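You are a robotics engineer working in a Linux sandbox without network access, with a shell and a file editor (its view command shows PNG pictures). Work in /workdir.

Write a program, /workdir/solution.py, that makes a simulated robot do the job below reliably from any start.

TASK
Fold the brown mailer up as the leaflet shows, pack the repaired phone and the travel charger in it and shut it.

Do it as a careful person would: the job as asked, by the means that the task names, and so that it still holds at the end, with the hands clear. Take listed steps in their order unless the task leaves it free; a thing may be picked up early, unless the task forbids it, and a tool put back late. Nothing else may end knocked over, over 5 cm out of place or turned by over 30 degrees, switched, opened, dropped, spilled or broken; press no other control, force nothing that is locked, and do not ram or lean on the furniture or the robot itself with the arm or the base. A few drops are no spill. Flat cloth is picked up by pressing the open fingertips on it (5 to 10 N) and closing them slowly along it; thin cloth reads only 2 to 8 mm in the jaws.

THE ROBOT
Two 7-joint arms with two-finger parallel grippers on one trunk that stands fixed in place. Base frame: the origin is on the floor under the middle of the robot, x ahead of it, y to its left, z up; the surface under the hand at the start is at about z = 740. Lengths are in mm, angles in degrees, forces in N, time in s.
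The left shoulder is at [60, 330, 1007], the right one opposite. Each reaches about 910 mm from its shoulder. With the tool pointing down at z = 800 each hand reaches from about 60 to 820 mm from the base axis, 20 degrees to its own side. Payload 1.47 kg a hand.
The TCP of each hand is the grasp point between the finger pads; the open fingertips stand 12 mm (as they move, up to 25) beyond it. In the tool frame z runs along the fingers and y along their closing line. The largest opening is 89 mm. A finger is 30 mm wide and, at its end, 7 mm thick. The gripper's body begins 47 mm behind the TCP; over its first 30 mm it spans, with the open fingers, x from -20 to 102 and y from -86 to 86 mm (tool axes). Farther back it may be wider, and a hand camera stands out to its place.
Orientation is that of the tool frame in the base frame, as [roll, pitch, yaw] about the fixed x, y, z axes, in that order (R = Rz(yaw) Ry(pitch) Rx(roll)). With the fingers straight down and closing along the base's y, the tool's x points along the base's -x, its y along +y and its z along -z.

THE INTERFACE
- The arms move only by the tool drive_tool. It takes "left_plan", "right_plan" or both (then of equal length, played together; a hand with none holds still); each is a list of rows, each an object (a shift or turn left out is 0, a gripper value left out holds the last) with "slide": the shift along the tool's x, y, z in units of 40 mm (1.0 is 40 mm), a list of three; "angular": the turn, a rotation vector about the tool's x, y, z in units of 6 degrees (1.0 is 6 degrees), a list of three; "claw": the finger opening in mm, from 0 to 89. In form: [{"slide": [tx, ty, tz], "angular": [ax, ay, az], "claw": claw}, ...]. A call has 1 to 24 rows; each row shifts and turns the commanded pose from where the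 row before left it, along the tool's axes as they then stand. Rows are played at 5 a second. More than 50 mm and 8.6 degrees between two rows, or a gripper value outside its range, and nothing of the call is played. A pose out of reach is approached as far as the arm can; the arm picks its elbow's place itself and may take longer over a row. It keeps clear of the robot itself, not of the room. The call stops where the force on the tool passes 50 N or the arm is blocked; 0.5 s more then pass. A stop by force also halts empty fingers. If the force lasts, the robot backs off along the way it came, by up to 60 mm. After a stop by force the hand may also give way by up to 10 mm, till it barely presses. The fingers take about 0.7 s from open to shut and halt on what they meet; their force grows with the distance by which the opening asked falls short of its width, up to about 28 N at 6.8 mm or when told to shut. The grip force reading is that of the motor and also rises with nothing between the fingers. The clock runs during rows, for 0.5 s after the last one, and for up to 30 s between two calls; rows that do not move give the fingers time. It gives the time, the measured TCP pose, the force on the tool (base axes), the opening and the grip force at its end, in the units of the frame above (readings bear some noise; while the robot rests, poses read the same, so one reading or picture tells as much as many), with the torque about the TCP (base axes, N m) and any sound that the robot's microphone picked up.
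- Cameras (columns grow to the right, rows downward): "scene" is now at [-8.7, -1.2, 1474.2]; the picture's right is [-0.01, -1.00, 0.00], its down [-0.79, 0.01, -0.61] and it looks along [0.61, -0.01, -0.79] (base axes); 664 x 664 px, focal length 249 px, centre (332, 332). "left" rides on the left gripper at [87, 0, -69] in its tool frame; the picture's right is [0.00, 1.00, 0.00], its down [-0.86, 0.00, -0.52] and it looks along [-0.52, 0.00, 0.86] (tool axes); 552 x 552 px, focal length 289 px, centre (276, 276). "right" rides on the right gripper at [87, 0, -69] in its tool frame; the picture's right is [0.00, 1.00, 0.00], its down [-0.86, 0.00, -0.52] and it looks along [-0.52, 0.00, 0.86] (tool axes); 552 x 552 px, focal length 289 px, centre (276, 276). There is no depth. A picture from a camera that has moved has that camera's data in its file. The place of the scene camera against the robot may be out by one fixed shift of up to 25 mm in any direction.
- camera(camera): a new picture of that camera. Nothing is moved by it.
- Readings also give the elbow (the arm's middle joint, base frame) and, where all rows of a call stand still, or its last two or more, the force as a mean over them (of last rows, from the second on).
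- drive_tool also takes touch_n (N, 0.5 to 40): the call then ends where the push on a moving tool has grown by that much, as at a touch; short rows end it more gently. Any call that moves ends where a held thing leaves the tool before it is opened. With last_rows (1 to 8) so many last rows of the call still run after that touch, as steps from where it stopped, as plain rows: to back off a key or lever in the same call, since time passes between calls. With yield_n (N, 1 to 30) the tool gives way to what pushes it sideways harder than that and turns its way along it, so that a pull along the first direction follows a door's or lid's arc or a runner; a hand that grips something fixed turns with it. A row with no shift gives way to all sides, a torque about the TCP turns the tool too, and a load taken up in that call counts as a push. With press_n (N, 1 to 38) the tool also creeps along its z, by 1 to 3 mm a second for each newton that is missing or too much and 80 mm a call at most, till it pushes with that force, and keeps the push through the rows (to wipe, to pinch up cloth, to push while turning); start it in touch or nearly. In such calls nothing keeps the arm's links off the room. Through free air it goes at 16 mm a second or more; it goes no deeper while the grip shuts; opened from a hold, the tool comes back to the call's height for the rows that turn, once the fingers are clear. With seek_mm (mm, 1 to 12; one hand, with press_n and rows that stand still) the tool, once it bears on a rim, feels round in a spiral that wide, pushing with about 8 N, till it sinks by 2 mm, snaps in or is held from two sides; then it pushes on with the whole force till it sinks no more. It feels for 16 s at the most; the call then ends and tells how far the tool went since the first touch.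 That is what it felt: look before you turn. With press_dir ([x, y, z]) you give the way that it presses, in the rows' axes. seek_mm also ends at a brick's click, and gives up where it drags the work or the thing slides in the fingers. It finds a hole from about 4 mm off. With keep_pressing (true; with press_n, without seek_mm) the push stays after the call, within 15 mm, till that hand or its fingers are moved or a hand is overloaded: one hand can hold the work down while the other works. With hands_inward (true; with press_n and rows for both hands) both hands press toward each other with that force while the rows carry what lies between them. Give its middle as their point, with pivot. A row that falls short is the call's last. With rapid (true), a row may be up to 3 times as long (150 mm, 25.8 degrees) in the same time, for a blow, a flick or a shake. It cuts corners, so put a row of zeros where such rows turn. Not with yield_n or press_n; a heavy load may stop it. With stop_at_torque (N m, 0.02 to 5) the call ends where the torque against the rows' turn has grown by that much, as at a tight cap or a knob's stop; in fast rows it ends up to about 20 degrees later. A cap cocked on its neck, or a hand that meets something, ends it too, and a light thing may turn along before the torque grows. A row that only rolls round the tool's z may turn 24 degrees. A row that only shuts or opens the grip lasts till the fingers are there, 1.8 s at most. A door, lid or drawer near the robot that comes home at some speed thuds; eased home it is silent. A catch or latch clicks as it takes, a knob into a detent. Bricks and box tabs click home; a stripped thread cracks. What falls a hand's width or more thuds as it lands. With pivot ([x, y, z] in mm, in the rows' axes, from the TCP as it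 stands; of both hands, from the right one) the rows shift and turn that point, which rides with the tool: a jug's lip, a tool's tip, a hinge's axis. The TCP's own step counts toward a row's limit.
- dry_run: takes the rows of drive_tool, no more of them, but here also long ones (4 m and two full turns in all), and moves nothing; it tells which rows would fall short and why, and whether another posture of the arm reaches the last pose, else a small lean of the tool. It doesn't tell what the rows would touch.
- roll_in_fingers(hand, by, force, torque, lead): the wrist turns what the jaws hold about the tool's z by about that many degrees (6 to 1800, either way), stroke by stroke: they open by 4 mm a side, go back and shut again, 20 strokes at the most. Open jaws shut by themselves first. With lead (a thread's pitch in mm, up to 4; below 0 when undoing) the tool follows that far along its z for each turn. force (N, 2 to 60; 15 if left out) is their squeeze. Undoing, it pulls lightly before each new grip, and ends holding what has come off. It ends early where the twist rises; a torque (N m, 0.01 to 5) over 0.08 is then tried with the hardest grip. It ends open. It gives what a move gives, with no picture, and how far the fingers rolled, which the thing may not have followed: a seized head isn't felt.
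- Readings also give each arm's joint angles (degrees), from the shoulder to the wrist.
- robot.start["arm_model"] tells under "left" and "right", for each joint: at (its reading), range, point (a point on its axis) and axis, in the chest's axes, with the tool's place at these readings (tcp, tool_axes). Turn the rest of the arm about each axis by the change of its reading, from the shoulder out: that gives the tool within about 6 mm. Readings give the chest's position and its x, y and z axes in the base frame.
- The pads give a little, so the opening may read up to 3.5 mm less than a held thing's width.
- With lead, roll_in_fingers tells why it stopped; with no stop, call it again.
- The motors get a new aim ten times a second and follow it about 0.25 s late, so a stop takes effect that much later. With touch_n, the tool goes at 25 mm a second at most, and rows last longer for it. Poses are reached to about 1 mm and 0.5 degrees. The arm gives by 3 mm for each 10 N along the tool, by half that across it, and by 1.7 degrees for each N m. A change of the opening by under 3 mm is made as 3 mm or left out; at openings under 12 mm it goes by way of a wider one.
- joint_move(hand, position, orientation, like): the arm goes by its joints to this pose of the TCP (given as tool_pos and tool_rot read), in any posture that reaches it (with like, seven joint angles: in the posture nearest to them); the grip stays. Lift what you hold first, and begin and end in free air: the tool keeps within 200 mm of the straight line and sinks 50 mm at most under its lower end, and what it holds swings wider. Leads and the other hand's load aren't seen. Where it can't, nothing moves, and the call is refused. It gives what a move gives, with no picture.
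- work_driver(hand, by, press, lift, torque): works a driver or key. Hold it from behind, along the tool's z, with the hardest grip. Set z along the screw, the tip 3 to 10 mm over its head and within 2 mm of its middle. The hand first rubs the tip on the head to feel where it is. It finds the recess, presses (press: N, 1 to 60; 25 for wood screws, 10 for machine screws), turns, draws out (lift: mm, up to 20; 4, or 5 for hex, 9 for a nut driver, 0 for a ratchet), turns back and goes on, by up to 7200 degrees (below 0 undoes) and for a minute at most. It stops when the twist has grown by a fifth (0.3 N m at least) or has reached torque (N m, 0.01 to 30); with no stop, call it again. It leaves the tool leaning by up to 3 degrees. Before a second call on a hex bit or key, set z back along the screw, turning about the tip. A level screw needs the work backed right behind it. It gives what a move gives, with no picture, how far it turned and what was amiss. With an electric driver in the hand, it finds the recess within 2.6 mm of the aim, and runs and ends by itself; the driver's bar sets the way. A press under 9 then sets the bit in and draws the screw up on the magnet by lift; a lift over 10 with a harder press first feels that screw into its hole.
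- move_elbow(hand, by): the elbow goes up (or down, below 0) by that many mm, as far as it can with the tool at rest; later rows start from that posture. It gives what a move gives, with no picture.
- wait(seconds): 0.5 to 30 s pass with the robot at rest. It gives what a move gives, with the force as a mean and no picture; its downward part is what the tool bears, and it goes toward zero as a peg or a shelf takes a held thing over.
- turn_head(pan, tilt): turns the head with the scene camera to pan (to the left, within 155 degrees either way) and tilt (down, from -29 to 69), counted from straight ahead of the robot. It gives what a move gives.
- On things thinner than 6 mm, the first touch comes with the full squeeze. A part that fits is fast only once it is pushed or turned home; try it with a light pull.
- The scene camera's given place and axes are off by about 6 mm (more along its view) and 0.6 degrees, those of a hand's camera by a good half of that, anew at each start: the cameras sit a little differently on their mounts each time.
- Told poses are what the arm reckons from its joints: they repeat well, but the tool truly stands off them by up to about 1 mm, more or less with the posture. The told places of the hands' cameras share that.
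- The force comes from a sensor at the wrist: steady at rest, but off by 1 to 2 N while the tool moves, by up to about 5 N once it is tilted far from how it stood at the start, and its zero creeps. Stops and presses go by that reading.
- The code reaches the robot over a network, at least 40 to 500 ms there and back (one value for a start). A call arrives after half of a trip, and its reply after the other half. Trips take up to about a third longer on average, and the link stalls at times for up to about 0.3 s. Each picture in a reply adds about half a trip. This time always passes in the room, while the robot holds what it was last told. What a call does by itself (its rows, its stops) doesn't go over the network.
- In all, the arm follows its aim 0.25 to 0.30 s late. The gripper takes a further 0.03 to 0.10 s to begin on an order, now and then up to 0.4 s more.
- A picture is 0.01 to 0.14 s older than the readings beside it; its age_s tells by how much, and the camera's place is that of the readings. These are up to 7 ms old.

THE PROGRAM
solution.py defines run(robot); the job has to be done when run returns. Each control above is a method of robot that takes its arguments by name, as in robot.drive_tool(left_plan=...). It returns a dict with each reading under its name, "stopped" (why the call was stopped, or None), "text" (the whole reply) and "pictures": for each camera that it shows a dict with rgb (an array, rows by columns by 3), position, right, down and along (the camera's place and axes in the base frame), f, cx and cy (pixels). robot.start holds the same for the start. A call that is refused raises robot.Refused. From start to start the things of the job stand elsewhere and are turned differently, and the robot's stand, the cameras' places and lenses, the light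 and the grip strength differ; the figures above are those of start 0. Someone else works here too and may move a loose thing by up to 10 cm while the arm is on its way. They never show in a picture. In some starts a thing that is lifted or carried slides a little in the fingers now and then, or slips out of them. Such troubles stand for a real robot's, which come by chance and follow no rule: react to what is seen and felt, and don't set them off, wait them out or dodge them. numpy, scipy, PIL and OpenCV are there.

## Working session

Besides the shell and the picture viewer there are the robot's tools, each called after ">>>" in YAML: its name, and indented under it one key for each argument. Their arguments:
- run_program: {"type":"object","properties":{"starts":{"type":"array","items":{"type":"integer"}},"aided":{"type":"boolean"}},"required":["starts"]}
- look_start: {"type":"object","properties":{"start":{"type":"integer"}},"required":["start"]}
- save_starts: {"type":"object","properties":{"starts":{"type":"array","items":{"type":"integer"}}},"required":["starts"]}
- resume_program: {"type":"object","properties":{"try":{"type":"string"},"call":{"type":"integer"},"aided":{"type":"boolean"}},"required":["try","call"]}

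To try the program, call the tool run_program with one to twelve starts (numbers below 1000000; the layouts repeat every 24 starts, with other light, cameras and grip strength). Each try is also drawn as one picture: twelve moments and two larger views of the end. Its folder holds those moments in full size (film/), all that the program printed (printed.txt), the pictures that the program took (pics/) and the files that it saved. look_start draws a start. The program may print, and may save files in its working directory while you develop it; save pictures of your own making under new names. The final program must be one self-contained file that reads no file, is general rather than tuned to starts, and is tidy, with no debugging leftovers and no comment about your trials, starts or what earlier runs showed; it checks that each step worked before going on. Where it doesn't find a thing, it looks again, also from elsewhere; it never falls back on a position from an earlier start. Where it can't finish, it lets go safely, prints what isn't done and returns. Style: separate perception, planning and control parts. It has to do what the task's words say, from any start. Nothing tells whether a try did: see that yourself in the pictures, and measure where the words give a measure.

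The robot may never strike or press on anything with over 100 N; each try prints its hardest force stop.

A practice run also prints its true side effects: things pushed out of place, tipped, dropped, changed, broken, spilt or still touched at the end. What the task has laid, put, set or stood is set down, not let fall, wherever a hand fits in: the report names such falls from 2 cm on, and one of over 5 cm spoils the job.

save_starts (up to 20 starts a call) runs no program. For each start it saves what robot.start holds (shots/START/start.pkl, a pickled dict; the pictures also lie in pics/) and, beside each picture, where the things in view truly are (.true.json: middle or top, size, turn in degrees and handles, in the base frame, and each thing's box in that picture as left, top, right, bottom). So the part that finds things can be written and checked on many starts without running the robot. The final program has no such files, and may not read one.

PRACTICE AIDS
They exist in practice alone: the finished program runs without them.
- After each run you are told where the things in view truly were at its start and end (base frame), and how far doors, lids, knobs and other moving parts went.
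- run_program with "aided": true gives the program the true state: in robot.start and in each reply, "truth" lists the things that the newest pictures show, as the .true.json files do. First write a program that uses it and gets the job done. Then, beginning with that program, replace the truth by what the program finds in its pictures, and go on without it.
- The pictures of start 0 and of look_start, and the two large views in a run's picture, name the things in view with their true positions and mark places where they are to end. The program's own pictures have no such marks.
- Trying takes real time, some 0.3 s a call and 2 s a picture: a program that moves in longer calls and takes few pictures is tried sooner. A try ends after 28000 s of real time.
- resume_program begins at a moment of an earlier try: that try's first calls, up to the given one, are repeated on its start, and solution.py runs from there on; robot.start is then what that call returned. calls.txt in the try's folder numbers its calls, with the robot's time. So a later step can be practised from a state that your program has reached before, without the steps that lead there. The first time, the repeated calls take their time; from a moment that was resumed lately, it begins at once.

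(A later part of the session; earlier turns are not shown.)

```bash
cd /workdir; cat src/p4_control.py
```

```text
# ======================================================================== control

GIVE = 0.55  # mm that the arm gives for each newton
SWINGS, CARRY_SWINGS = (0, 20, 40, 55, 70), (0, 30, 55)  # how far the elbow may swing outward


class Slipped(Trouble):
    """What the hand carried has left it."""


class Link:
    """The line to the robot, with its latest readings."""

    def __init__(self, robot):
        self.robot, self.readings, self.clicks = robot, robot.start, 0

    def call(self, name, **arguments):
        try:
            reply = getattr(self.robot, name)(**arguments)
        except self.robot.Refused as refusal:
            raise Trouble(f'{name} was refused: {refusal}') from None
        if 'left_tool_pos' in reply:
            self.readings = reply
        self.clicks += sum(line.count('click') for line in reply['text'].splitlines() if 'heard' in line)
        return reply

    def wait(self, seconds):
        self.call('wait', seconds=seconds)

    def picture(self, camera):
        return self.call('camera', camera=camera)['pictures'][camera]


class Hand:
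    """One hand. Aims, shifts and forces are in its present frame."""

    def __init__(self, link, name):
        self.link, self.name = link, name
        self.frame = self.home = Frame(STATION, flipped=name == 'left')
        self.arm = Arm(link.robot.start, name)
        self.width, self.zero, self.command = self.opening(), np.zeros(3), self.pose()
        self.hold, self.pinching = None, False

    @contextmanager
    def working_in(self, frame):
        before, self.frame = self.frame, frame
        try:
            yield
        finally:
            self.frame = before

    def reading(self, name):
        return np.array(self.link.readings[f'{self.name}_{name}'])

    def pose(self):
        return self.reading('tool_pos'), Rotation.from_euler('xyz', self.reading('tool_rot'), degrees=True).as_matrix()

    def opening(self):
        return float(self.reading('grip_width'))

    def force(self):
        """The force that the work puts on the tool."""
        return (self.reading('contact_force') - self.zero) @ self.frame.axes

    def place(self, pad=0, commanded=False):
        """Where the hand is, or is told to be, as an aim."""
        tcp, axes = self.frame.pose_in(*(self.command if commanded else self.pose()))
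        width = self.width if commanded else self.opening()
        return Aim(tcp + axes @ fingertip(width, pad), axes, width, pad)

    def settle(self):
        """In free air: takes the present pose as the commanded one and the present force as none."""
        self.command, self.zero = self.pose(), self.reading('contact_force')

    def resync(self, loaded=True):
        """Works out the commanded pose after a call that ended by itself."""
        (tcp, axes), load = self.pose(), self.reading('contact_force') - self.zero
        self.command = tcp - (GIVE * load if loaded and np.linalg.norm(load) > 2.5 else 0), axes

    def target(self, aim):
        return self.frame.pose_out(aim.point - aim.axes @ fingertip(aim.width, aim.pad), aim.axes)

    def row(self, tcp, axes, width):
        """The row that leads toward a pose; the commanded pose follows it."""
        here, now = self.command
        slide, turn = (tcp - here) @ now, turn_between(now, axes)
        slide *= min(1, 49 / (np.linalg.norm(slide) + 1e-9))
        turn *= min(1, (23 if np.abs(turn[:2]).max() < 1e-3 else 8.5) / (np.linalg.norm(turn) + 1e-9))
        row = {'slide': (slide / 40).tolist(), 'angular': (turn / 6).tolist()}
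        if width != self.width:
            row['claw'] = self.width = float(width)
        self.command = here + now @ slide, now @ Rotation.from_rotvec(np.radians(turn)).as_matrix()
        return row

    def go(self, aims, step=40, turn=8, touch=None, carrying=False):
        """Moves through the aims, in rows of at most step and turn. True if a touch ended the move."""
        stops, (here, now) = [], self.command
        for aim in aims:
            tcp, axes = self.target(aim)
            spin = turn_between(now, axes)
            count = int(np.ceil(max(np.linalg.norm(tcp - here) / step, np.linalg.norm(spin) / turn, 1)))
            stops += [(here + (tcp - here) * part, now @ Rotation.from_rotvec(np.radians(spin * part)).as_matrix(),
                       aim.width) for part in np.arange(1, count + 1) / count]
            here, now = tcp, axes
        for _ in range(40):
            if not stops:
                return False
            plan = {f'{self.name}_plan': [self.row(*stop) for stop in stops[:24]]}
            reply = self.link.call('drive_tool', **plan, **({'touch_n': touch} if touch else {}))
            stopped = reply['stopped']
            if stopped and 'left the tool' in stopped:
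                self.resync(loaded=False)
                if carrying:
                    raise Slipped('the load slipped from the fingers')
                stops = stops[max(0, int(re.search(r'row (\d+)|$', stopped).group(1) or 1) - 1):]
            elif stopped or 'out of reach' in reply['text']:
                self.resync(loaded='now the measured' not in (stopped or ''))
                if touch and stopped and 'as was asked' in stopped:
                    return True
                short = re.search(r'.*out of reach.*|$', reply['text']).group()
                raise Trouble(f'the {self.name} hand was stopped: {stopped or short}')
            else:
                stops = stops[24:]
        raise Trouble(f'the {self.name} hand does not get on')

    def shift(self, offset, **how):
        aim = self.place(commanded=True)
        return self.go([aim.moved(*offset)], **how)

    def grip(self, width):
        """Sets the opening with the TCP at rest, and gives the opening reached."""
        self.link.call('drive_tool', **{f'{self.name}_plan': [{'claw': float(width)}]})
        self.width = width
        return self.opening()

    def push(self, force, rounds=3, tolerance=2):
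        """Shifts the hand till it pushes with this force."""
        for _ in range(rounds):
            missing = vec(*force) + self.force()
            if np.abs(missing).max() < tolerance:
                break
            self.shift(missing * 0.5, step=6)

    def ease(self):
        self.push((0, 0, 0))
        self.resync()

    def keep_pressing(self, force):
        down = -self.command[1][2]
        self.link.call('drive_tool', **{f'{self.name}_plan': [{}] * 2}, press_n=force, keep_pressing=True,
                       press_dir=down.tolist())
        self.resync()

    def enter(self, aims, swings=SWINGS):
        """Goes by the joints to the first aim, in a posture that suits all of them."""
        poses = [self.target(aim) for aim in aims]
        if aims[0].width != self.width:
            self.grip(aims[0].width)
        tcp, axes = poses[0]
        for _, joints in self.arm.postures(poses, swings):
            try:
                reply = self.link.call('joint_move', hand=self.name, position=tcp.tolist(), like=joints.tolist(),
                                       orientation=Rotation.from_matrix(axes).as_euler('xyz', degrees=True).tolist())
            except Trouble:
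                continue
            self.settle()
            if not reply['stopped']:
                return
        raise Trouble(f'the {self.name} arm does not get into a posture for its next move')

    def touch_down(self, aim, by=(), above=10, below=9):
        """Comes down on an aim, by way of others, till it touches, and gives the height at which it did."""
        self.go([*by, aim.moved(z=above)])
        self.settle()
        if not self.go([aim.moved(z=-below)], step=4, touch=2):
            raise Trouble(f'the {self.name} hand felt nothing where it came down')
        return self.place(aim.pad).point[2]

    def press(self, aim, force):
        """Holds the work down at an aim, and keeps doing so while the other hand works."""
        above = aim._replace(point=vec(*aim.point[:2], 110))
        self.enter([aim.aside(), above, aim])
        self.touch_down(aim, by=[above])
        self.push(force, rounds=4)
        self.keep_pressing(-force[2])
        self.hold = aim

    def pinch(self, aim, width, later=(), swings=SWINGS, aside=(-10, 160)):
        """Takes card by its faces, coming along the fingers with that opening."""
        around = aim.opened(width)
        self.enter([around.aside(*aside), around.drawn_back(100), around, *later], swings)
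        self.go([around.drawn_back(100), around.drawn_back(45)])
        self.settle()
        self.hold, self.pinching = aim, True
        if self.go([around], touch=6):
            raise Trouble(f'the {self.name} fingers met the edge of the card')
        self.grip(15)
        if self.grip(0) < 0.6:
            raise Trouble(f'the {self.name} fingers found no card')

    def withdraw(self):
        """Eases off, lets go, and leaves along the fingers for the place beside the mailer."""
        if self.hold:
            self.ease()
            if self.pinching:
                self.grip(min(WIDE, round(self.opening()) + 26))
            else:
                self.shift((0, 0, 6))
        self.hold, self.pinching = None, False
        with self.working_in(self.home):
            aim = self.place(commanded=True)
            if aim.point[0] < 235 or aim.point[2] < 140:
                back = aim.drawn_back(80) if aim.point[2] < 140 else aim
                above = back.moved(z=max(0, 150 - back.point[2]))
                out = above.moved(x=max(0, 260 - back.point[0]))
                self.go([back, above, out, out.moved(y=np.clip(back.point[1], -50, 20) - back.point[1])])

    def rest(self):
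        """Goes out of the head camera's view of the bench."""
        with self.working_in(self.home):
            if np.linalg.norm(self.place().point - REST.point) > 25:
                self.enter([REST.opened(self.width)], swings=(30, 55))


def drag_along(link, ways, force):
    """The hands press down at the first of their aims, in the base frame, and go through the others in step."""
    plans = {}
    for hand, aims in ways.items():
        with hand.working_in(WORLD):
            hand.enter([aims[0].moved(z=100)] + aims[::4], CARRY_SWINGS)
            hand.touch_down(aims[0])
            hand.command = hand.target(aims[0])
            plans[f'{hand.name}_plan'] = [hand.row(*hand.target(aim), aim.width) for aim in aims[:1] * 5 + aims]
    link.call('drive_tool', **plans, press_n=force)
    for hand in ways:
        hand.resync()
        hand.shift((0, 0, 160))
```

```bash
cd /workdir; cat src/p5_job.py
```

```text
# ======================================================================== the job

class Workplace:
    """The hands and the eyes, and what is known of the things on the bench."""

    def __init__(self, robot):
        self.link = Link(robot)
        self.hands = {name: Hand(self.link, name) for name in SIDES}
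        self.sight = Sight()
        self.mailer, self.things, self.overview = Mailer(STATION, {}), {}, []
        self.packed, self.latched, self.charger_side = set(), set(), 1

    def know(self, mailer):
        self.mailer = mailer
        for hand in self.hands.values():
            hand.frame = Frame(mailer.place, flipped=hand.name == 'left')

    def fold(self, name):
        return self.mailer.folds.get(name, 0)

    def pair(self, side):
        """The hand that works on this side, and the one that holds the mailer meanwhile."""
        return self.hands[side], self.hands['left' if side == 'right' else 'right']

    def view(self, camera):
        picture = self.link.picture(camera)
        return View(camera, picture, {name: (*hand.pose(), hand.opening()) for name, hand in self.hands.items()})

    def look(self, hand, *moved, aim=LOOK_LOW):
        """Finds the mailer anew from above; the folds of the named panels may have changed by any amount."""
        hand.withdraw()
        hand.enter([aim.aside(), aim])
        hand.go([aim])
        view = self.view(hand.name)
        hand.go([aim.aside(z=aim.point[2])])
        self.know(self.sight.follow_mailer([view], self.mailer, moved))

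    def hold_down(self, hand, aim, force):
        if hand.hold is not aim:
            hand.withdraw()
            hand.press(aim, force)

    def hold_wall(self, hand, aim):
        if hand.hold is not aim:
            hand.withdraw()
            hand.pinch(aim, 44)
            hand.push((0, 0, -12))

    def free_hands(self):
        for hand in sorted(self.hands.values(), key=lambda hand: hand.hold is not None):
            hand.withdraw()


# ------------------------------------------------------------------------ getting ready

def survey(work):
    """Finds the loose things, and the mailer while it is flat, with the hands out of the view."""
    for hand in work.hands.values():
        if hand.hold or work.sight.calibrated:
            hand.withdraw()
        hand.rest()
    work.overview = [work.view('scene')]
    if not work.sight.calibrated:
        work.know(work.sight.find_mailer(work.overview))
    work.things = {thing: work.sight.find_thing(work.overview, thing)
                   for thing in (PHONE, CHARGER) if thing not in work.packed}


def plan_carry(work, thing, goals, height, lift, packing):
    """The hand, its aim on the thing, the goal, and the aims that its posture has to suit."""
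    place = work.things[thing]
    others = [outline_of(other, at) for other, at in work.things.items() if other != thing]
    for grasp in grasps(thing, place, height, packing):
        fingers = grasp.point[:2] + np.outer((1, -1), grasp.axes[:2, 1]) * (grasp.width / 2 + 12)
        if any(np.linalg.norm(points[:, None] - fingers, axis=-1).min() < 20 for points in others):
            continue
        options = []
        for hand in work.hands.values():
            for goal in goals(hand):
                for turn in (0, 180, -180):
                    end = vec(*goal[:2], place[2] + wrap(goal[2] - place[2], 180) + turn)
                    way = [carried(grasp, place, place + (end - place) * part).moved(z=lift) for part in (0, 0.5, 1)]
                    aims = [grasp.drawn_back(130), grasp, *way, way[-1].moved(z=-lift)]
                    if packing and way[-1].axes[1, 0] * (end[1] - work.mailer.place[1]) > 0:
                        continue
                    with hand.working_in(WORLD):
                        postures = hand.arm.postures([hand.target(aim) for aim in aims], CARRY_SWINGS)
                    if postures:
                        options.append((postures[0][0] + 0.1 * np.linalg.norm(end - place), hand, end, aims))
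        if options:
            yield min(options, key=lambda option: option[0]) + (grasp,)


def take(work, thing, goals, height, lift, packing):
    """Grips a thing, aiming anew as the hand comes near. Gives the hand, its aim and the goal."""
    plans = list(islice(plan_carry(work, thing, goals, height, lift, packing), 2))
    if not plans:
        raise Trouble(f'no hand gets the {thing.name} to its place')
    _, hand, goal, aims, grasp = min(plans, key=lambda plan: plan[0])
    with hand.working_in(WORLD):
        hand.enter([aim.opened(WIDE) for aim in aims], CARRY_SWINGS)
        for distance in (45, 0):
            believed = work.things[thing]
            place = work.things[thing] = work.sight.find_thing([work.view(hand.name)], thing, believed)
            if np.linalg.norm(place - believed) > 35:
                raise Trouble(f'the {thing.name} has been moved')
            grasp = carried(grasp, believed, place)
            hand.settle()
            if hand.go([grasp.opened(min(WIDE, grasp.width + 28)).drawn_back(distance)], touch=not distance and 4):
                raise Trouble(f'the fingers came down on the {thing.name}')
        hand.hold, hand.pinching = grasp, True
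        if abs(hand.grip(0) - grasp.width + 1) > 4:
            raise Trouble(f'the fingers missed the {thing.name}')
    return hand, grasp, goal


def carry(work, thing, goals, packing=False):
    """Takes a thing from where it lies and sets it down at one of the goals."""
    height, lift = (8, 90) if packing else (4, 30)
    hand, grasp, goal = take(work, thing, goals, height, lift, packing)
    place = work.things[thing]
    with hand.working_in(WORLD):
        held = grasp.opened(0)
        way = [carried(held, place, place + (goal - place) * part).moved(z=lift) for part in (0, 0.5, 1)]
        try:
            hand.go(way, step=25, carrying=True)
            hand.touch_down(way[-1].moved(z=CARD * packing - lift), above=14, below=8)
        finally:
            hand.grip(grasp.width + (5 if packing else 16))
            hand.hold, hand.pinching = None, False
            hand.go([hand.place(commanded=True).drawn_back(150)])


def in_the_way(work):
    """The things that lie on the blank's route or too far off to be taken upright."""
    cover = route_cover(work.mailer.place)
    return [thing for thing, place in work.things.items() if distance_to(thing, place, cover) < 25
            or min(np.linalg.norm(place[:2] - hand.arm.shoulder[:2]) for hand in work.hands.values()) > 640]


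def park(work, thing):
    """Lays a thing aside, in easy reach, where the bench is bare."""
    taken = np.vstack([route_cover(work.mailer.place)]
                      + [outline_of(other, at) for other, at in work.things.items() if other != thing])

    @cache
    def spots(hand):
        bare = (spot for spot in parking_spots(thing, work.things[thing], taken, hand.arm)
                if work.sight.is_bare(work.overview, thing, spot, work.things))
        return list(islice(bare, 2))

    carry(work, thing, spots)


def at_station(work):
    offset = work.mailer.place - STATION
    return np.linalg.norm(offset[:2]) < 14 and abs(wrap(offset[2])) < 4 and not in_the_way(work)


def bring_to_station(work):
    """Clears the blank's route, or else slides it a stretch of its way."""
    for thing in in_the_way(work):
        return park(work, thing)
    drag_along(work.link, {work.hands[name]: aims for name, aims in drag_ways(work.mailer.place).items()}, 14)


def calibrate(work):
    """Views of the flat blank from several sides tell how the hand cameras really sit."""
    views = []
    for hand in work.hands.values():
        for aim in CALIBRATION:
            hand.enter([aim])
            views.append(work.view(hand.name))
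        hand.withdraw()
    work.know(work.sight.calibrate(views, work.mailer))


# ------------------------------------------------------------------------ folding

def lift_front_edge(hand, x, radius, angle, preload):
    """A finger pad presses on the cut edge and lifts it by friction, about a crease at that radius."""
    edge = front_edge(x)
    hand.enter([edge.aside(), edge, edge.moved(y=radius / 2, z=radius)])
    hand.touch_down(edge.moved(y=-7), by=[edge.moved(y=-8, z=110)], below=6)
    hand.shift((0, 8, -0.5), step=5)
    hand.push((0, preload, -2), rounds=5, tolerance=1.5)
    start = hand.place(edge.pad, commanded=True)
    radius -= GIVE * preload
    crease = start.point + vec(0, radius, 0)
    hand.go([start._replace(point=arc(crease, radius, a, FORWARD)) for a in span(0, angle, np.degrees(7 / radius))])
    hand.link.wait(1)
    off = start._replace(point=arc(crease, radius + 22, angle, FORWARD))
    hand.go([off, off.moved(y=-40), off.moved(y=-40, z=max(0, 130 - off.point[2]))])


def crease(hand, aims, back_to, step=10):
    """Folds a panel beyond its place, lets the crease set, and eases off slowly."""
    hand.go(aims, step=step)
    hand.link.wait(12)
    hand.go(aims[:back_to:-2], step=15)


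def loosen_back(work):
    """Raises the base against the held back wall; let go, the blank rests with its lid off the bench."""
    worker, holder = work.pair('right')
    work.hold_down(holder, HOLD_BACK, (0, -7, -34))
    work.look(worker)
    lift_front_edge(worker, 30, 173.5, 56, 10)
    work.free_hands()


def raise_back(work):
    worker, holder = work.pair('right')
    if work.fold('back') < 45:
        work.hold_down(holder, HOLD_FRONT_OF_BASE, (0, 0, -20))
        work.look(worker)
        aims = [under_lid(angle) for angle in span(max(3, work.fold('back') - 16), 105, 5)]
        worker.enter([aims[0].aside()] + aims[::5])
        worker.go([aims[0].moved(190, -100, 110), aims[0].moved(60, 5, 60), aims[0].moved(45, 5, 15), aims[0]])
        worker.go(aims, step=18)
        work.link.wait(3)
        worker.go([under_lid(angle) for angle in span(100, 40, 10)])
        worker.withdraw()
    work.hold_down(holder, HOLD_FLAP, (0, 0, -25))
    work.look(worker, 'back', aim=LOOK_HIGH)
    aims = [under_lid(angle) for angle in span(work.fold('back') - 16, 143, 5)]
    worker.enter([aims[0].aside()] + aims[::5])
    worker.go([aims[0].moved(190, -60, 30), aims[0].moved(60, 5, 0), aims[0]])
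    worker.go(aims, step=18)
    work.link.wait(12)
    worker.go([under_lid(angle) for angle in span(135, 62, 10)])
    worker.shift((130, 0, 0))


def loosen_front(work):
    worker, holder = work.pair('right')
    work.hold_down(holder, HOLD_BACK_OF_BASE, (0, -7, -34))
    work.look(worker)
    lift_front_edge(worker, 45, 60.5, 88, 12)


def push_front(worker, first, last, dwell):
    aims = [on_front(angle) for angle in span(first, last, 5)]
    worker.enter([aims[0].aside()] + aims[::6])
    worker.go([aims[0].moved(0, -25, 90), aims[0].moved(0, -18, 0), aims[0]])
    worker.go(aims, step=10)
    worker.link.wait(dwell)
    worker.go([on_front(angle) for angle in span(last, 68, 5)], step=10)
    worker.shift((0, -10, 80))


def raise_front(work):
    worker, holder = work.pair('right')
    if holder.hold is not HOLD_BACK_OF_BASE:
        work.hold_down(holder, HOLD_BACK_OF_BASE, (0, -7, -34))
        work.look(worker)
    push_front(worker, max(30, work.fold('front') - 12), 145, 12)


def fold_ears(work, side):
    worker, holder = work.pair(side)
    worker.withdraw()
    work.hold_down(holder, HOLD_BASE, (0, 0, -25))
    work.look(worker)
    walls = [wall for wall in ('back', 'front') if work.fold(f'{side} {wall} ear') <= 80]
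    worker.enter([on_ear(walls[0], 0).aside()] + [on_ear(wall, angle) for wall in walls for angle in (0, 70, 150)])
    for wall in walls:
        start, end = on_ear(wall, 0, gap=10), on_ear(wall, 70)
        worker.go([start.moved(70, 0, 80), start.moved(35, 0, 10), start])
        worker.go([on_ear(wall, angle) for angle in span(0, 152, 8)], step=10)
        work.link.wait(12)
        worker.go([on_ear(wall, angle) for angle in span(142, 70, 10)] + [end.moved(40, 0, 15), end.moved(70, 0, 70)],
                  step=20)


def straighten_front(work):
    worker, holder = work.pair('left')
    worker.withdraw()
    work.hold_down(holder, HOLD_BASE, (0, 0, -25))
    push_front(worker, work.fold('front') - 12, 97, 3)


def hold_for_rolling(work, holder):
    """Takes hold of the mailer so that its back wall stands upright, and gives the line that it tilts about."""
    if holder.name in work.latched:
        work.hold_wall(holder, PINCH_SIDE)
        return vec(98, 0, 0)
    if not holder.pinching:
        holder.withdraw()
        upright = on_lid_corner(88, work.fold('lid'))
        holder.pinch(on_lid_corner(work.fold('back'), work.fold('lid')), 56, [upright], aside=(20, 160))
        holder.go([upright], step=6, turn=4)
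        holder.push((0, 0, -10))
    return vec(226, 0, 0)


def roll_side(work, side):
    """Rolls a side flap up, over the ears and down inside, till its tabs click into the base."""
    worker, holder = work.pair(side)
    worker.withdraw()
    pivot = hold_for_rolling(work, holder)
    work.look(worker, f'{side} outer')
    aims = [under_flap(angle) for angle in span(21, 90, 5)]
    worker.enter([aims[0].aside()] + aims[::4] + rolling()[::2] + squeezing()[-1:], swings=(55, 62, 70))
    worker.go([aims[0].moved(60, 0, 90), aims[0].moved(50, 0, 10)])
    holder.ease()
    level = holder.place(commanded=True)
    holder.go([level.turned(rot('y', np.degrees(66 / (226 + pivot[0]))), pivot)], step=12, turn=3)
    worker.go(aims[:1])
    holder.go([level], step=10, turn=3)
    holder.push((0, 0, -12))
    clicks = work.link.clicks
    worker.go(aims, step=12)
    worker.go(rolling(), step=6)
    worker.hold, worker.pinching = PINCH_SIDE.moved(), True
    worker.go(squeezing(), step=3)
    for lean in (4, 8, 0, -5, 6, 0):
        if worker.opening() > 11 or lean == 0:
            worker.go([worker.place(commanded=True)._replace(axes=tool(0, lean, FORWARD))], turn=2)
    for _ in range(6):
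        if work.link.clicks < clicks + 2 and worker.force()[2] < 36:
            worker.shift((0, 0, -4), step=2)
    if work.link.clicks >= clicks + 2:
        work.latched.add(side)


def fold_wing(work, side):
    worker, holder = work.pair(side)
    worker.withdraw()
    work.hold_wall(holder, PINCH_FRONT)
    work.look(worker, aim=LOOK_HIGH)
    start, end = on_wing(0, gap=14), on_wing(70)
    worker.enter([start.aside(20), start, on_wing(80), on_wing(160)], swings=(0, 20, 40))
    worker.go([start.moved(70, 12, 0), start])
    worker.go([on_wing(angle) for angle in span(0, 160, 8)], step=10)
    work.link.wait(12)
    worker.go([on_wing(angle) for angle in span(150, 70, 10)] + [end.moved(80, 0, 10)], step=15)


def lid_angle(work):
    """How far the lid leans from upright toward the front."""
    return work.fold('back') + work.fold('lid') - 90


def fold_tuck(work):
    """Bends the tuck flap forward while the lid swings back, which leaves the tray open."""
    worker, holder = work.pair('right')
    worker.withdraw()
    work.hold_wall(holder, PINCH_FRONT)
    work.look(worker, 'lid', 'tuck', aim=LOOK_HIGH)
    first, last = vec(lid_angle(work), lid_angle(work) + work.fold('tuck')), vec(-75, 68)
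    aims = [on_tuck(*(first + (last - first) * part)) for part in np.linspace(0, 1, 17)]
    worker.pinch(aims[0], 44, aims[4::4], swings=(40, 55, 70), aside=(0, 280))
    worker.go(aims, step=10, turn=5)
    work.link.wait(12)
    worker.go([on_tuck(*(last * part)) for part in np.linspace(1, 0.6, 6)], step=10, turn=5)
    worker.grip(30)
    worker.hold, worker.pinching = None, False
    clear = worker.place(commanded=True).drawn_back(70)
    worker.go([clear, clear._replace(point=vec(*clear.point[:2], max(clear.point[2], 240)))])


# ------------------------------------------------------------------------ packing and shutting

def pack(work, thing):
    survey(work)
    if not work.packed:
        work.charger_side = 1 if work.things[CHARGER][1] < work.mailer.place[1] else -1
    x, y, yaw = thing.seat
    seat = vec(*Frame(work.mailer.place).point_out(vec(x * work.charger_side, y, 0))[:2], work.mailer.place[2] + yaw)
    carry(work, thing, lambda hand: [seat], packing=True)
    work.packed.add(thing)


def is_shut(work):
    return lid_angle(work) > 82


def shut(work):
    worker, holder = work.pair('left')
    worker.withdraw()
    work.hold_down(holder, HOLD_RIM, (0, 0, -12))
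    work.look(worker, 'lid', aim=LOOK_HIGH)
    aims = [shutting(angle) for angle in span(lid_angle(work) - 5, 96, 3)]
    worker.enter([aims[0].aside(aims[0].point[1], aims[0].point[2] + 40)] + aims[::8], swings=(20, 40, 55))
    worker.go([aims[0].moved(z=32), aims[0]])
    worker.go(aims, step=10)
    worker.shift((0, 0, 60), step=8)
    work.free_hands()


# ------------------------------------------------------------------------ the sequence

Step = namedtuple('Step', 'words do check done tries', defaults=(3,))


def steps(work):
    def looking(side, *panels, aim=LOOK_LOW):
        return partial(work.look, work.hands[side], *panels, aim=aim)

    def folded(angle, *panels):
        return lambda: all(work.fold(panel) > angle for panel in panels)

    yield Step('find the mailer, the phone and the charger', partial(work.link.call, 'turn_head', pan=0, tilt=55),
               partial(survey, work), lambda: work.things)
    yield Step('bring the mailer to the hands', partial(bring_to_station, work), partial(survey, work),
               partial(at_station, work), 18)
    yield Step('measure the mailer', partial(calibrate, work), work.free_hands, lambda: work.sight.calibrated)
    yield Step('loosen the back wall', partial(loosen_back, work), looking('right', 'back'), folded(10, 'back'))
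    yield Step('raise the back wall', partial(raise_back, work), looking('right', 'back', aim=LOOK_HIGH),
               folded(74, 'back'))
    yield Step('loosen the front wall', partial(loosen_front, work), looking('right', 'front'), folded(36, 'front'))
    yield Step('raise the front wall', partial(raise_front, work), looking('right', 'front'), folded(76, 'front'))
    for side in SIDES:
        ears = f'{side} back ear', f'{side} front ear'
        yield Step(f'fold the {side} ears in', partial(fold_ears, work, side), looking(side, *ears), folded(80, *ears))
    yield Step('set the front wall upright', partial(straighten_front, work), looking('left', 'front'),
               folded(82, 'front'))
    for side in SIDES:
        yield Step(f'roll the {side} wall in', partial(roll_side, work, side),
                   looking(side, f'{side} outer', f'{side} top', f'{side} inner'),
                   lambda side=side: side in work.latched)
    for side in reversed(SIDES):
        yield Step(f'fold the {side} wing in', partial(fold_wing, work, side),
                   looking(side, f'{side} wing', aim=LOOK_HIGH), folded(84, f'{side} wing'))
    yield Step('fold the tuck flap', partial(fold_tuck, work), looking('right', 'lid', 'tuck', aim=LOOK_HIGH),
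               folded(76, 'tuck'))
    for thing in (PHONE, CHARGER):
        yield Step(f'pack the {thing.name}', partial(pack, work, thing), looking('right', aim=LOOK_HIGH),
                   lambda thing=thing: thing in work.packed, 6)
    yield Step('shut the lid', partial(shut, work), looking('left', 'lid', aim=LOOK_HIGH), partial(is_shut, work))


def attempt(action, words):
    try:
        action()
        return True
    except Trouble as trouble:
        print(f'Trouble while trying to {words}: {trouble}.')
        return False


def carry_out(work, step):
    """Does a step, and does it again while a look at the result shows that it is not done."""
    for _ in range(step.tries):
        if step.done():
            return True
        if not attempt(step.do, step.words):
            attempt(work.free_hands, 'let go')
        attempt(step.check, 'look')
    return step.done()


def run(robot):
    work = Workplace(robot)
    todo = list(steps(work))
    while todo and carry_out(work, todo[0]):
        todo.pop(0)
    attempt(work.free_hands, 'let go')
    print('Not done: ' + '; '.join(step.words for step in todo) + '.' if todo else 'The mailer is packed and shut.')
```

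```bash
cd /workdir; cat dev/drive.py; cat dev/rs.sh; cat dev/smoke.py; cat solution.py; ls runs | tail -8
```

```text
"""Development driver: runs the parts in src with logging, optional truth instead of vision, and resumable states."""
import os,sys,pickle,time,types,traceback,numpy as np
np.set_printoptions(precision=1,suppress=True,linewidth=220)
PARTS=['p1_model','p2_sight','p3_plan','p4_control','p5_job']
def source(): return ''.join(open(f'/workdir/src/{p}.py').read() for p in PARTS if os.path.exists(f'/workdir/src/{p}.py'))
def load():
    M=types.ModuleType('sol'); sys.modules['sol']=M
    for p in PARTS:
        f=f'/workdir/src/{p}.py'
        if os.path.exists(f): exec(compile(open(f).read(),f,'exec'),M.__dict__)
    return M
NAMES={'front':'front wall','back':'back wall','lid':'lid','tuck':'tuck flap'}
for s in('left','right'):
    NAMES.update({f'{s} {k}':f'{s} {v}' for k,v in {'front ear':'front ear','back ear':'back ear','outer':'outer wall','top':'wall top','inner':'inner wall','wing':'lid wing'}.items()})
THING={'phone':'repaired phone','charger':'travel charger'}
AB=lambda n:''.join(w[0] for w in n.split()).upper()
def true_mailer(T): m=T['brown mailer']; return np.array([*m['centre'][:2],m['yaw']],float),{k:T[v]['now'] for k,v in NAMES.items() if v in T}
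def true_thing(T,name): t=T[THING[name]]; return np.array([*t['centre'][:2],t['yaw']],float)
class Stop(BaseException): pass
def run(robot,truth=True,resume=None,until=None,patch=None,skip=(),record=True,strict=False):
    M=load(); T={}; log=open('log.txt','w',buffering=1); t0=time.time(); S=types.SimpleNamespace(n=0,shown={},work=None,rec=0,step='')
    def upd(r):
        for t in r.get('truth') or []: T[t['name'].replace('brown mailer ','')]=t
    upd(robot.start)
    def changes():
        if 'brown mailer' not in T or S.work is None: return ''
        p,f=true_mailer(T); q=S.work.mailer.place; d=M.Frame(q).point_in(np.r_[p[:2],740])[:2]; dy=M.wrap(p[2]-q[2])
        now={AB(k):round(v) for k,v in f.items()}; now['box']=f'({d[0]:.0f},{d[1]:.0f},{dy:.0f})'; now['tilt']=T['brown mailer']['tilt']
        for n in THING:
            if THING[n] in T: t=T[THING[n]]; now[n]=f"({t['centre'][0]:.0f},{t['centre'][1]:.0f},{t['centre'][2]-740:.0f},{t['yaw']:.0f},t{t['tilt']})"
        out=' '.join(f'{k}={v}' for k,v in now.items() if S.shown.get(k,0)!=v); S.shown=now; return out
    call=M.Link.call
    def logged(self,name,**k):
        try: r=call(self,name,**k)
        except M.Trouble as e: log.write(f'   {e}\n'[:300]); raise
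        S.n+=1; upd(r); hs=[h for h in('left','right') if h+'_plan' in k or k.get('hand')==h]; where=''
        fr=[f for f in traceback.extract_stack() if f.filename.endswith('p5_job.py')]
        if S.work:
            for h in hs:
                H=S.work.hands[h]; where+=f' {h[0]}{H.place().point} w{H.opening():.0f} F{H.force()}'
                if name=='joint_move': where+=f' q{H.reading("joint angles").round().astype(int)}'
            for h,H in S.work.hands.items():
                if h not in hs and H.hold: where+=f' [{h[0]}F{H.force().round().astype(int)}]'
        extra=[l[:160] for l in r['text'].split('\n') if 'heard' in l or 'out of reach' in l]+(['touch' if 'as was asked' in r['stopped'] else r['stopped'][:130]] if r.get('stopped') else [])
        log.write(f"{S.n} t{self.readings['time_s']:.0f} {fr[-1].name if fr else ''}:{fr[-1].lineno if fr else ''} {name[:5]}{where} {changes()} {' | '.join(extra)}\n")
        return r
    M.Link.call=logged
    if not hasattr(M,'View'): M.View=lambda camera,picture,hands,*a: (camera,picture,hands)
    view=M.Workplace.view
    def viewed(self,camera):
        v=view(self,camera); S.last=S.__dict__.get('last',[])[-7:]+[(v,dict(camera=camera,picture=S.pic,hands={n:(*h.pose(),h.opening()) for n,h in self.hands.items()},
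            joints={n:h.reading('joint angles') for n,h in self.hands.items()},truth=dict(T),call=S.n))]
        return v
    M.Workplace.view=viewed
    pic=M.Link.picture
    def pictured(self,c): S.pic=pic(self,c); return S.pic
    M.Link.picture=pictured
    def plain(a):
        if isinstance(a,M.Mailer): return ('Mailer',a.place,dict(a.folds))
        if isinstance(a,M.Thing): return ('Thing',a.name)
        if isinstance(a,dict): return {plain(k):plain(v) for k,v in a.items()}
        return a
    class TrueSight:
        calibrated=False
        def follow_mailer(s,views,mailer,moved): p,f=true_mailer(T); return M.Mailer(p,{**mailer.folds,**f})
        def find_mailer(s,views,*a): return M.Mailer(*true_mailer(T))
        def calibrate(s,views,mailer): s.calibrated=True; return M.Mailer(*true_mailer(T))
        def find_thing(s,views,thing,near=None,*a):
            p=true_thing(T,thing.name)
            if near is not None: p[2]=near[2]+M.wrap(p[2]-near[2],180)
            return p
        def is_bare(s,views,thing,spot,things): return -330<spot[1]<380
    if truth: M.Sight=TrueSight
    def wrapped(name,f):
        def g(self,views,*a,**k):
            data=[d for v in views for w,d in S.last if w is v]; t=time.time(); res=None
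            try: res=f(self,views,*a,**k); return res
            finally:
                if record and data:
                    S.rec+=1; pickle.dump(dict(name=name,views=data,args=[plain(x) for x in a],step=S.step,result=plain(res)),open(f'look_{S.rec:03d}.pkl','wb'))
                msg=''
                if isinstance(res,M.Mailer):
                    msg=f'{res.place} '+' '.join(f'{AB(k)}={v:.0f}' for k,v in res.folds.items() if abs(v)>3)
                    if T and not truth:
                        p,fo=true_mailer(T); e=res.place-p; e[2]=M.wrap(e[2]); msg+=f' ERR {e} '+' '.join(f'{AB(k)}{res.folds.get(k,0)-v:+.0f}' for k,v in fo.items() if abs(res.folds.get(k,0)-v)>3)
                elif isinstance(res,np.ndarray) and isinstance(a[0],M.Thing):
                    msg=f'{a[0].name} {res}'
                    if THING[a[0].name] in T and not truth: e=res[:3]-true_thing(T,a[0].name); e[2]=M.wrap(e[2],180); msg+=f' ERR {e}'
                else: msg=str(res)
                log.write(f'   SEEN {S.rec} {name} {msg} ({time.time()-t:.1f}s)\n')
        return g
    for name in('follow_mailer','find_mailer','calibrate','find_thing','held_thing','packed_thing'):
        if hasattr(M.Sight,name): setattr(M.Sight,name,wrapped(name,getattr(M.Sight,name)))
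    init=M.Workplace.__init__
    def inited(self,robot): init(self,robot); S.work=self
    M.Workplace.__init__=inited
    def save(work,tag):
        holds={id(v):k for k,v in M.__dict__.items() if isinstance(v,M.Aim)}
        st=dict(T=T,n=S.n,step=S.step,model={k:S.model[k] for k in('arm_model','chest position')},
                work={k:v for k,v in work.__dict__.items() if k not in('link','hands','sight','overview')},sight=work.sight.__dict__,overview=work.overview,
                hands={n:dict(width=h.width,zero=h.zero,command=h.command,pinching=h.pinching,hold=holds.get(id(h.hold),h.hold)) for n,h in work.hands.items()})
        pickle.dump(st,open(f'state_{S.n}.pkl','wb'))
    carry_out=M.carry_out
    def carried_out(work,step):
        if step.words==until: raise Stop
        if step.words in skip or (S.skipping and step.words!=S.skipping): return True
        S.skipping=None; S.step=step.words
        def do():
            save(work,step.words); log.write(f'=== {step.words} (resume at {S.n})\n'); n=S.start=S.n
            if strict and S.prev==step.words and 'bring' not in step.words and 'pack' not in step.words: print('RETRY needed:',step.words); raise Stop
            S.prev=step.words
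            try: step.do()
            except M.Trouble as e:
                log.write(f'   TROUBLE {e}\n')
                if strict and not('phone' in str(e) or 'charger' in str(e) or 'slipped' in str(e)): print(n,'TROUBLE',e); raise Stop
                raise
        def check():
            try: step.check()
            finally:
                if 'bring' not in step.words or step.done(): print(f'{S.start} {step.words}:',' '.join(f'{AB(k)}={v:.0f}' for k,v in work.mailer.folds.items() if abs(v-S.folds.get(k,0))>3)); S.folds=dict(work.mailer.folds)
        return carry_out(work,step._replace(do=do,check=check))
    M.carry_out=carried_out; S.skipping=S.prev=None; S.folds={}; S.model=robot.start
    if resume:
        st=pickle.load(open('/workdir/runs/'+resume,'rb')); T.update(st['T']); S.n=st['n']; S.skipping=st['step']; S.model=st['model']
        if 'left_tool_pos' not in robot.start: robot.start.update(robot.wait(seconds=.5)); S.n+=1
        robot.start.update(st['model'])
        def restore(work,robot):
            inited(work,robot)
            work.__dict__.update(st['work']); work.sight.__dict__.update(st['sight']); work.overview=st['overview']; work.know(work.mailer); S.folds=dict(work.mailer.folds)
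            for n,d in st['hands'].items():
                work.hands[n].__dict__.update(d)
                if isinstance(d['hold'],str): work.hands[n].hold=getattr(M,d['hold'])
        M.Workplace.__init__=restore
    S.T=T; S.log=log
    if patch: patch(M,S)
    try: M.run(robot)
    except Stop: pass
    print(f'{S.n} calls, {time.time()-t0:.0f} s')
#!/bin/bash
# writes a dev solution.py: rs.sh "<arguments of drive.run>"
cat > /workdir/solution.py <<EOT
import sys; sys.path.insert(0,'/workdir/dev')
import drive
def run(robot): drive.run(robot,$1)
EOT
"""Runs every step once on a mock robot, to catch slips of the pen."""
import drive,pickle,sys,os,builtins,dis,types,numpy as np
from scipy.spatial.transform import Rotation as Ro
os.chdir('/tmp'); M=drive.load()
def names(c):
    for i in dis.get_instructions(c):
        if i.opname=='LOAD_GLOBAL': yield i.argval
    for k in c.co_consts:
        if isinstance(k,types.CodeType): yield from names(k)
used=set(names(compile(drive.source(),'x','exec')))
print('undefined:',[n for n in used if n not in M.__dict__ and not hasattr(builtins,n)])
if len(sys.argv)>1: sys.exit()
class Robot:
    class Refused(Exception): pass
    def __init__(s): s.start=pickle.load(open('/workdir/shots/0/start.pkl','rb')); s.r=dict(s.start); s.n=0; s.held=2.7
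    def reply(s,stopped=None): s.n+=1; s.r={**s.r,'stopped':stopped,'text':''}; return s.r
    def drive_tool(s,touch_n=None,**k):
        s.r=dict(s.r)
        for h in('left','right'):
            p,R=np.array(s.r[h+'_tool_pos']),Ro.from_euler('xyz',s.r[h+'_tool_rot'],degrees=True); rows=k.get(h+'_plan',[]); assert len(rows)<=24
            for row in rows:
                d=np.array(row.get('slide',[0,0,0]))*40; assert np.linalg.norm(d)<=50
                p=p+R.apply(d); R=R*Ro.from_rotvec(np.array(row.get('angular',[0,0,0]))*6,degrees=True)
                if 'claw' in row: assert 0<=row['claw']<=89; s.r[h+'_grip_width']=row['claw'] or s.held
            s.r[h+'_tool_pos'],s.r[h+'_tool_rot']=p,R.as_euler('xyz',degrees=True)
        return s.reply('as was asked' if touch_n and touch_n<=2 else None)
    def joint_move(s,hand,position,orientation,like): s.r={**s.r,hand+'_tool_pos':position,hand+'_tool_rot':orientation}; return s.reply()
    def camera(s,camera): return s.reply()
    def wait(s,seconds): return s.reply()
    def turn_head(s,pan,tilt): return s.reply()
class Sight:
    calibrated=False
    def __getattr__(s,n):
        if n=='find_thing': return lambda v,t,near=None,*a: M.vec(*{'phone':(600,-220,30),'charger':(520,-300,10)}[t.name]) if near is None else near
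        if n=='is_bare': return lambda *a:True
        if n in('held_thing','packed_thing'): return lambda v,t,near,*a:near
        def f(*a,**k): s.calibrated|=n=='calibrate'; return w.mailer
        return f
M.Sight=Sight; M.View=lambda *a:a
r=Robot(); w=M.Workplace(r); w.know(M.Mailer(M.vec(500,130,20),{}))
for st in M.steps(w):
    n=r.n; r.held=49 if 'phone' in st.words else 52 if 'charger' in st.words else 45 if 'bring' in st.words else 2.7
    for f in(st.do,st.check,st.done):
        try: f()
        except M.Trouble as e: print('  trouble in',st.words,':',e)
    F=dict(w.mailer.folds)
    for key,d in {'loosen the back':{'back':28},'raise the back':{'back':82},'loosen the front':{'front':50},'raise the front':{'front':84},'tuck':{'lid':-40,'tuck':84}}.items():
        if key in st.words: F.update(d)
    if 'roll' in st.words: w.latched.add(st.words.split()[2])
    w.know(M.Mailer(M.vec(455,3,-89),F) if 'find' not in st.words else w.mailer); print(r.n-n,end=' ')
print('=',r.n)
import sys; sys.path.insert(0,'/workdir/dev')
import drive
def run(robot): drive.run(robot,strict=True)
058_start2
058_start3
059_start3
060_start2
061_start2
062_start12
063_start12
064_start12
```

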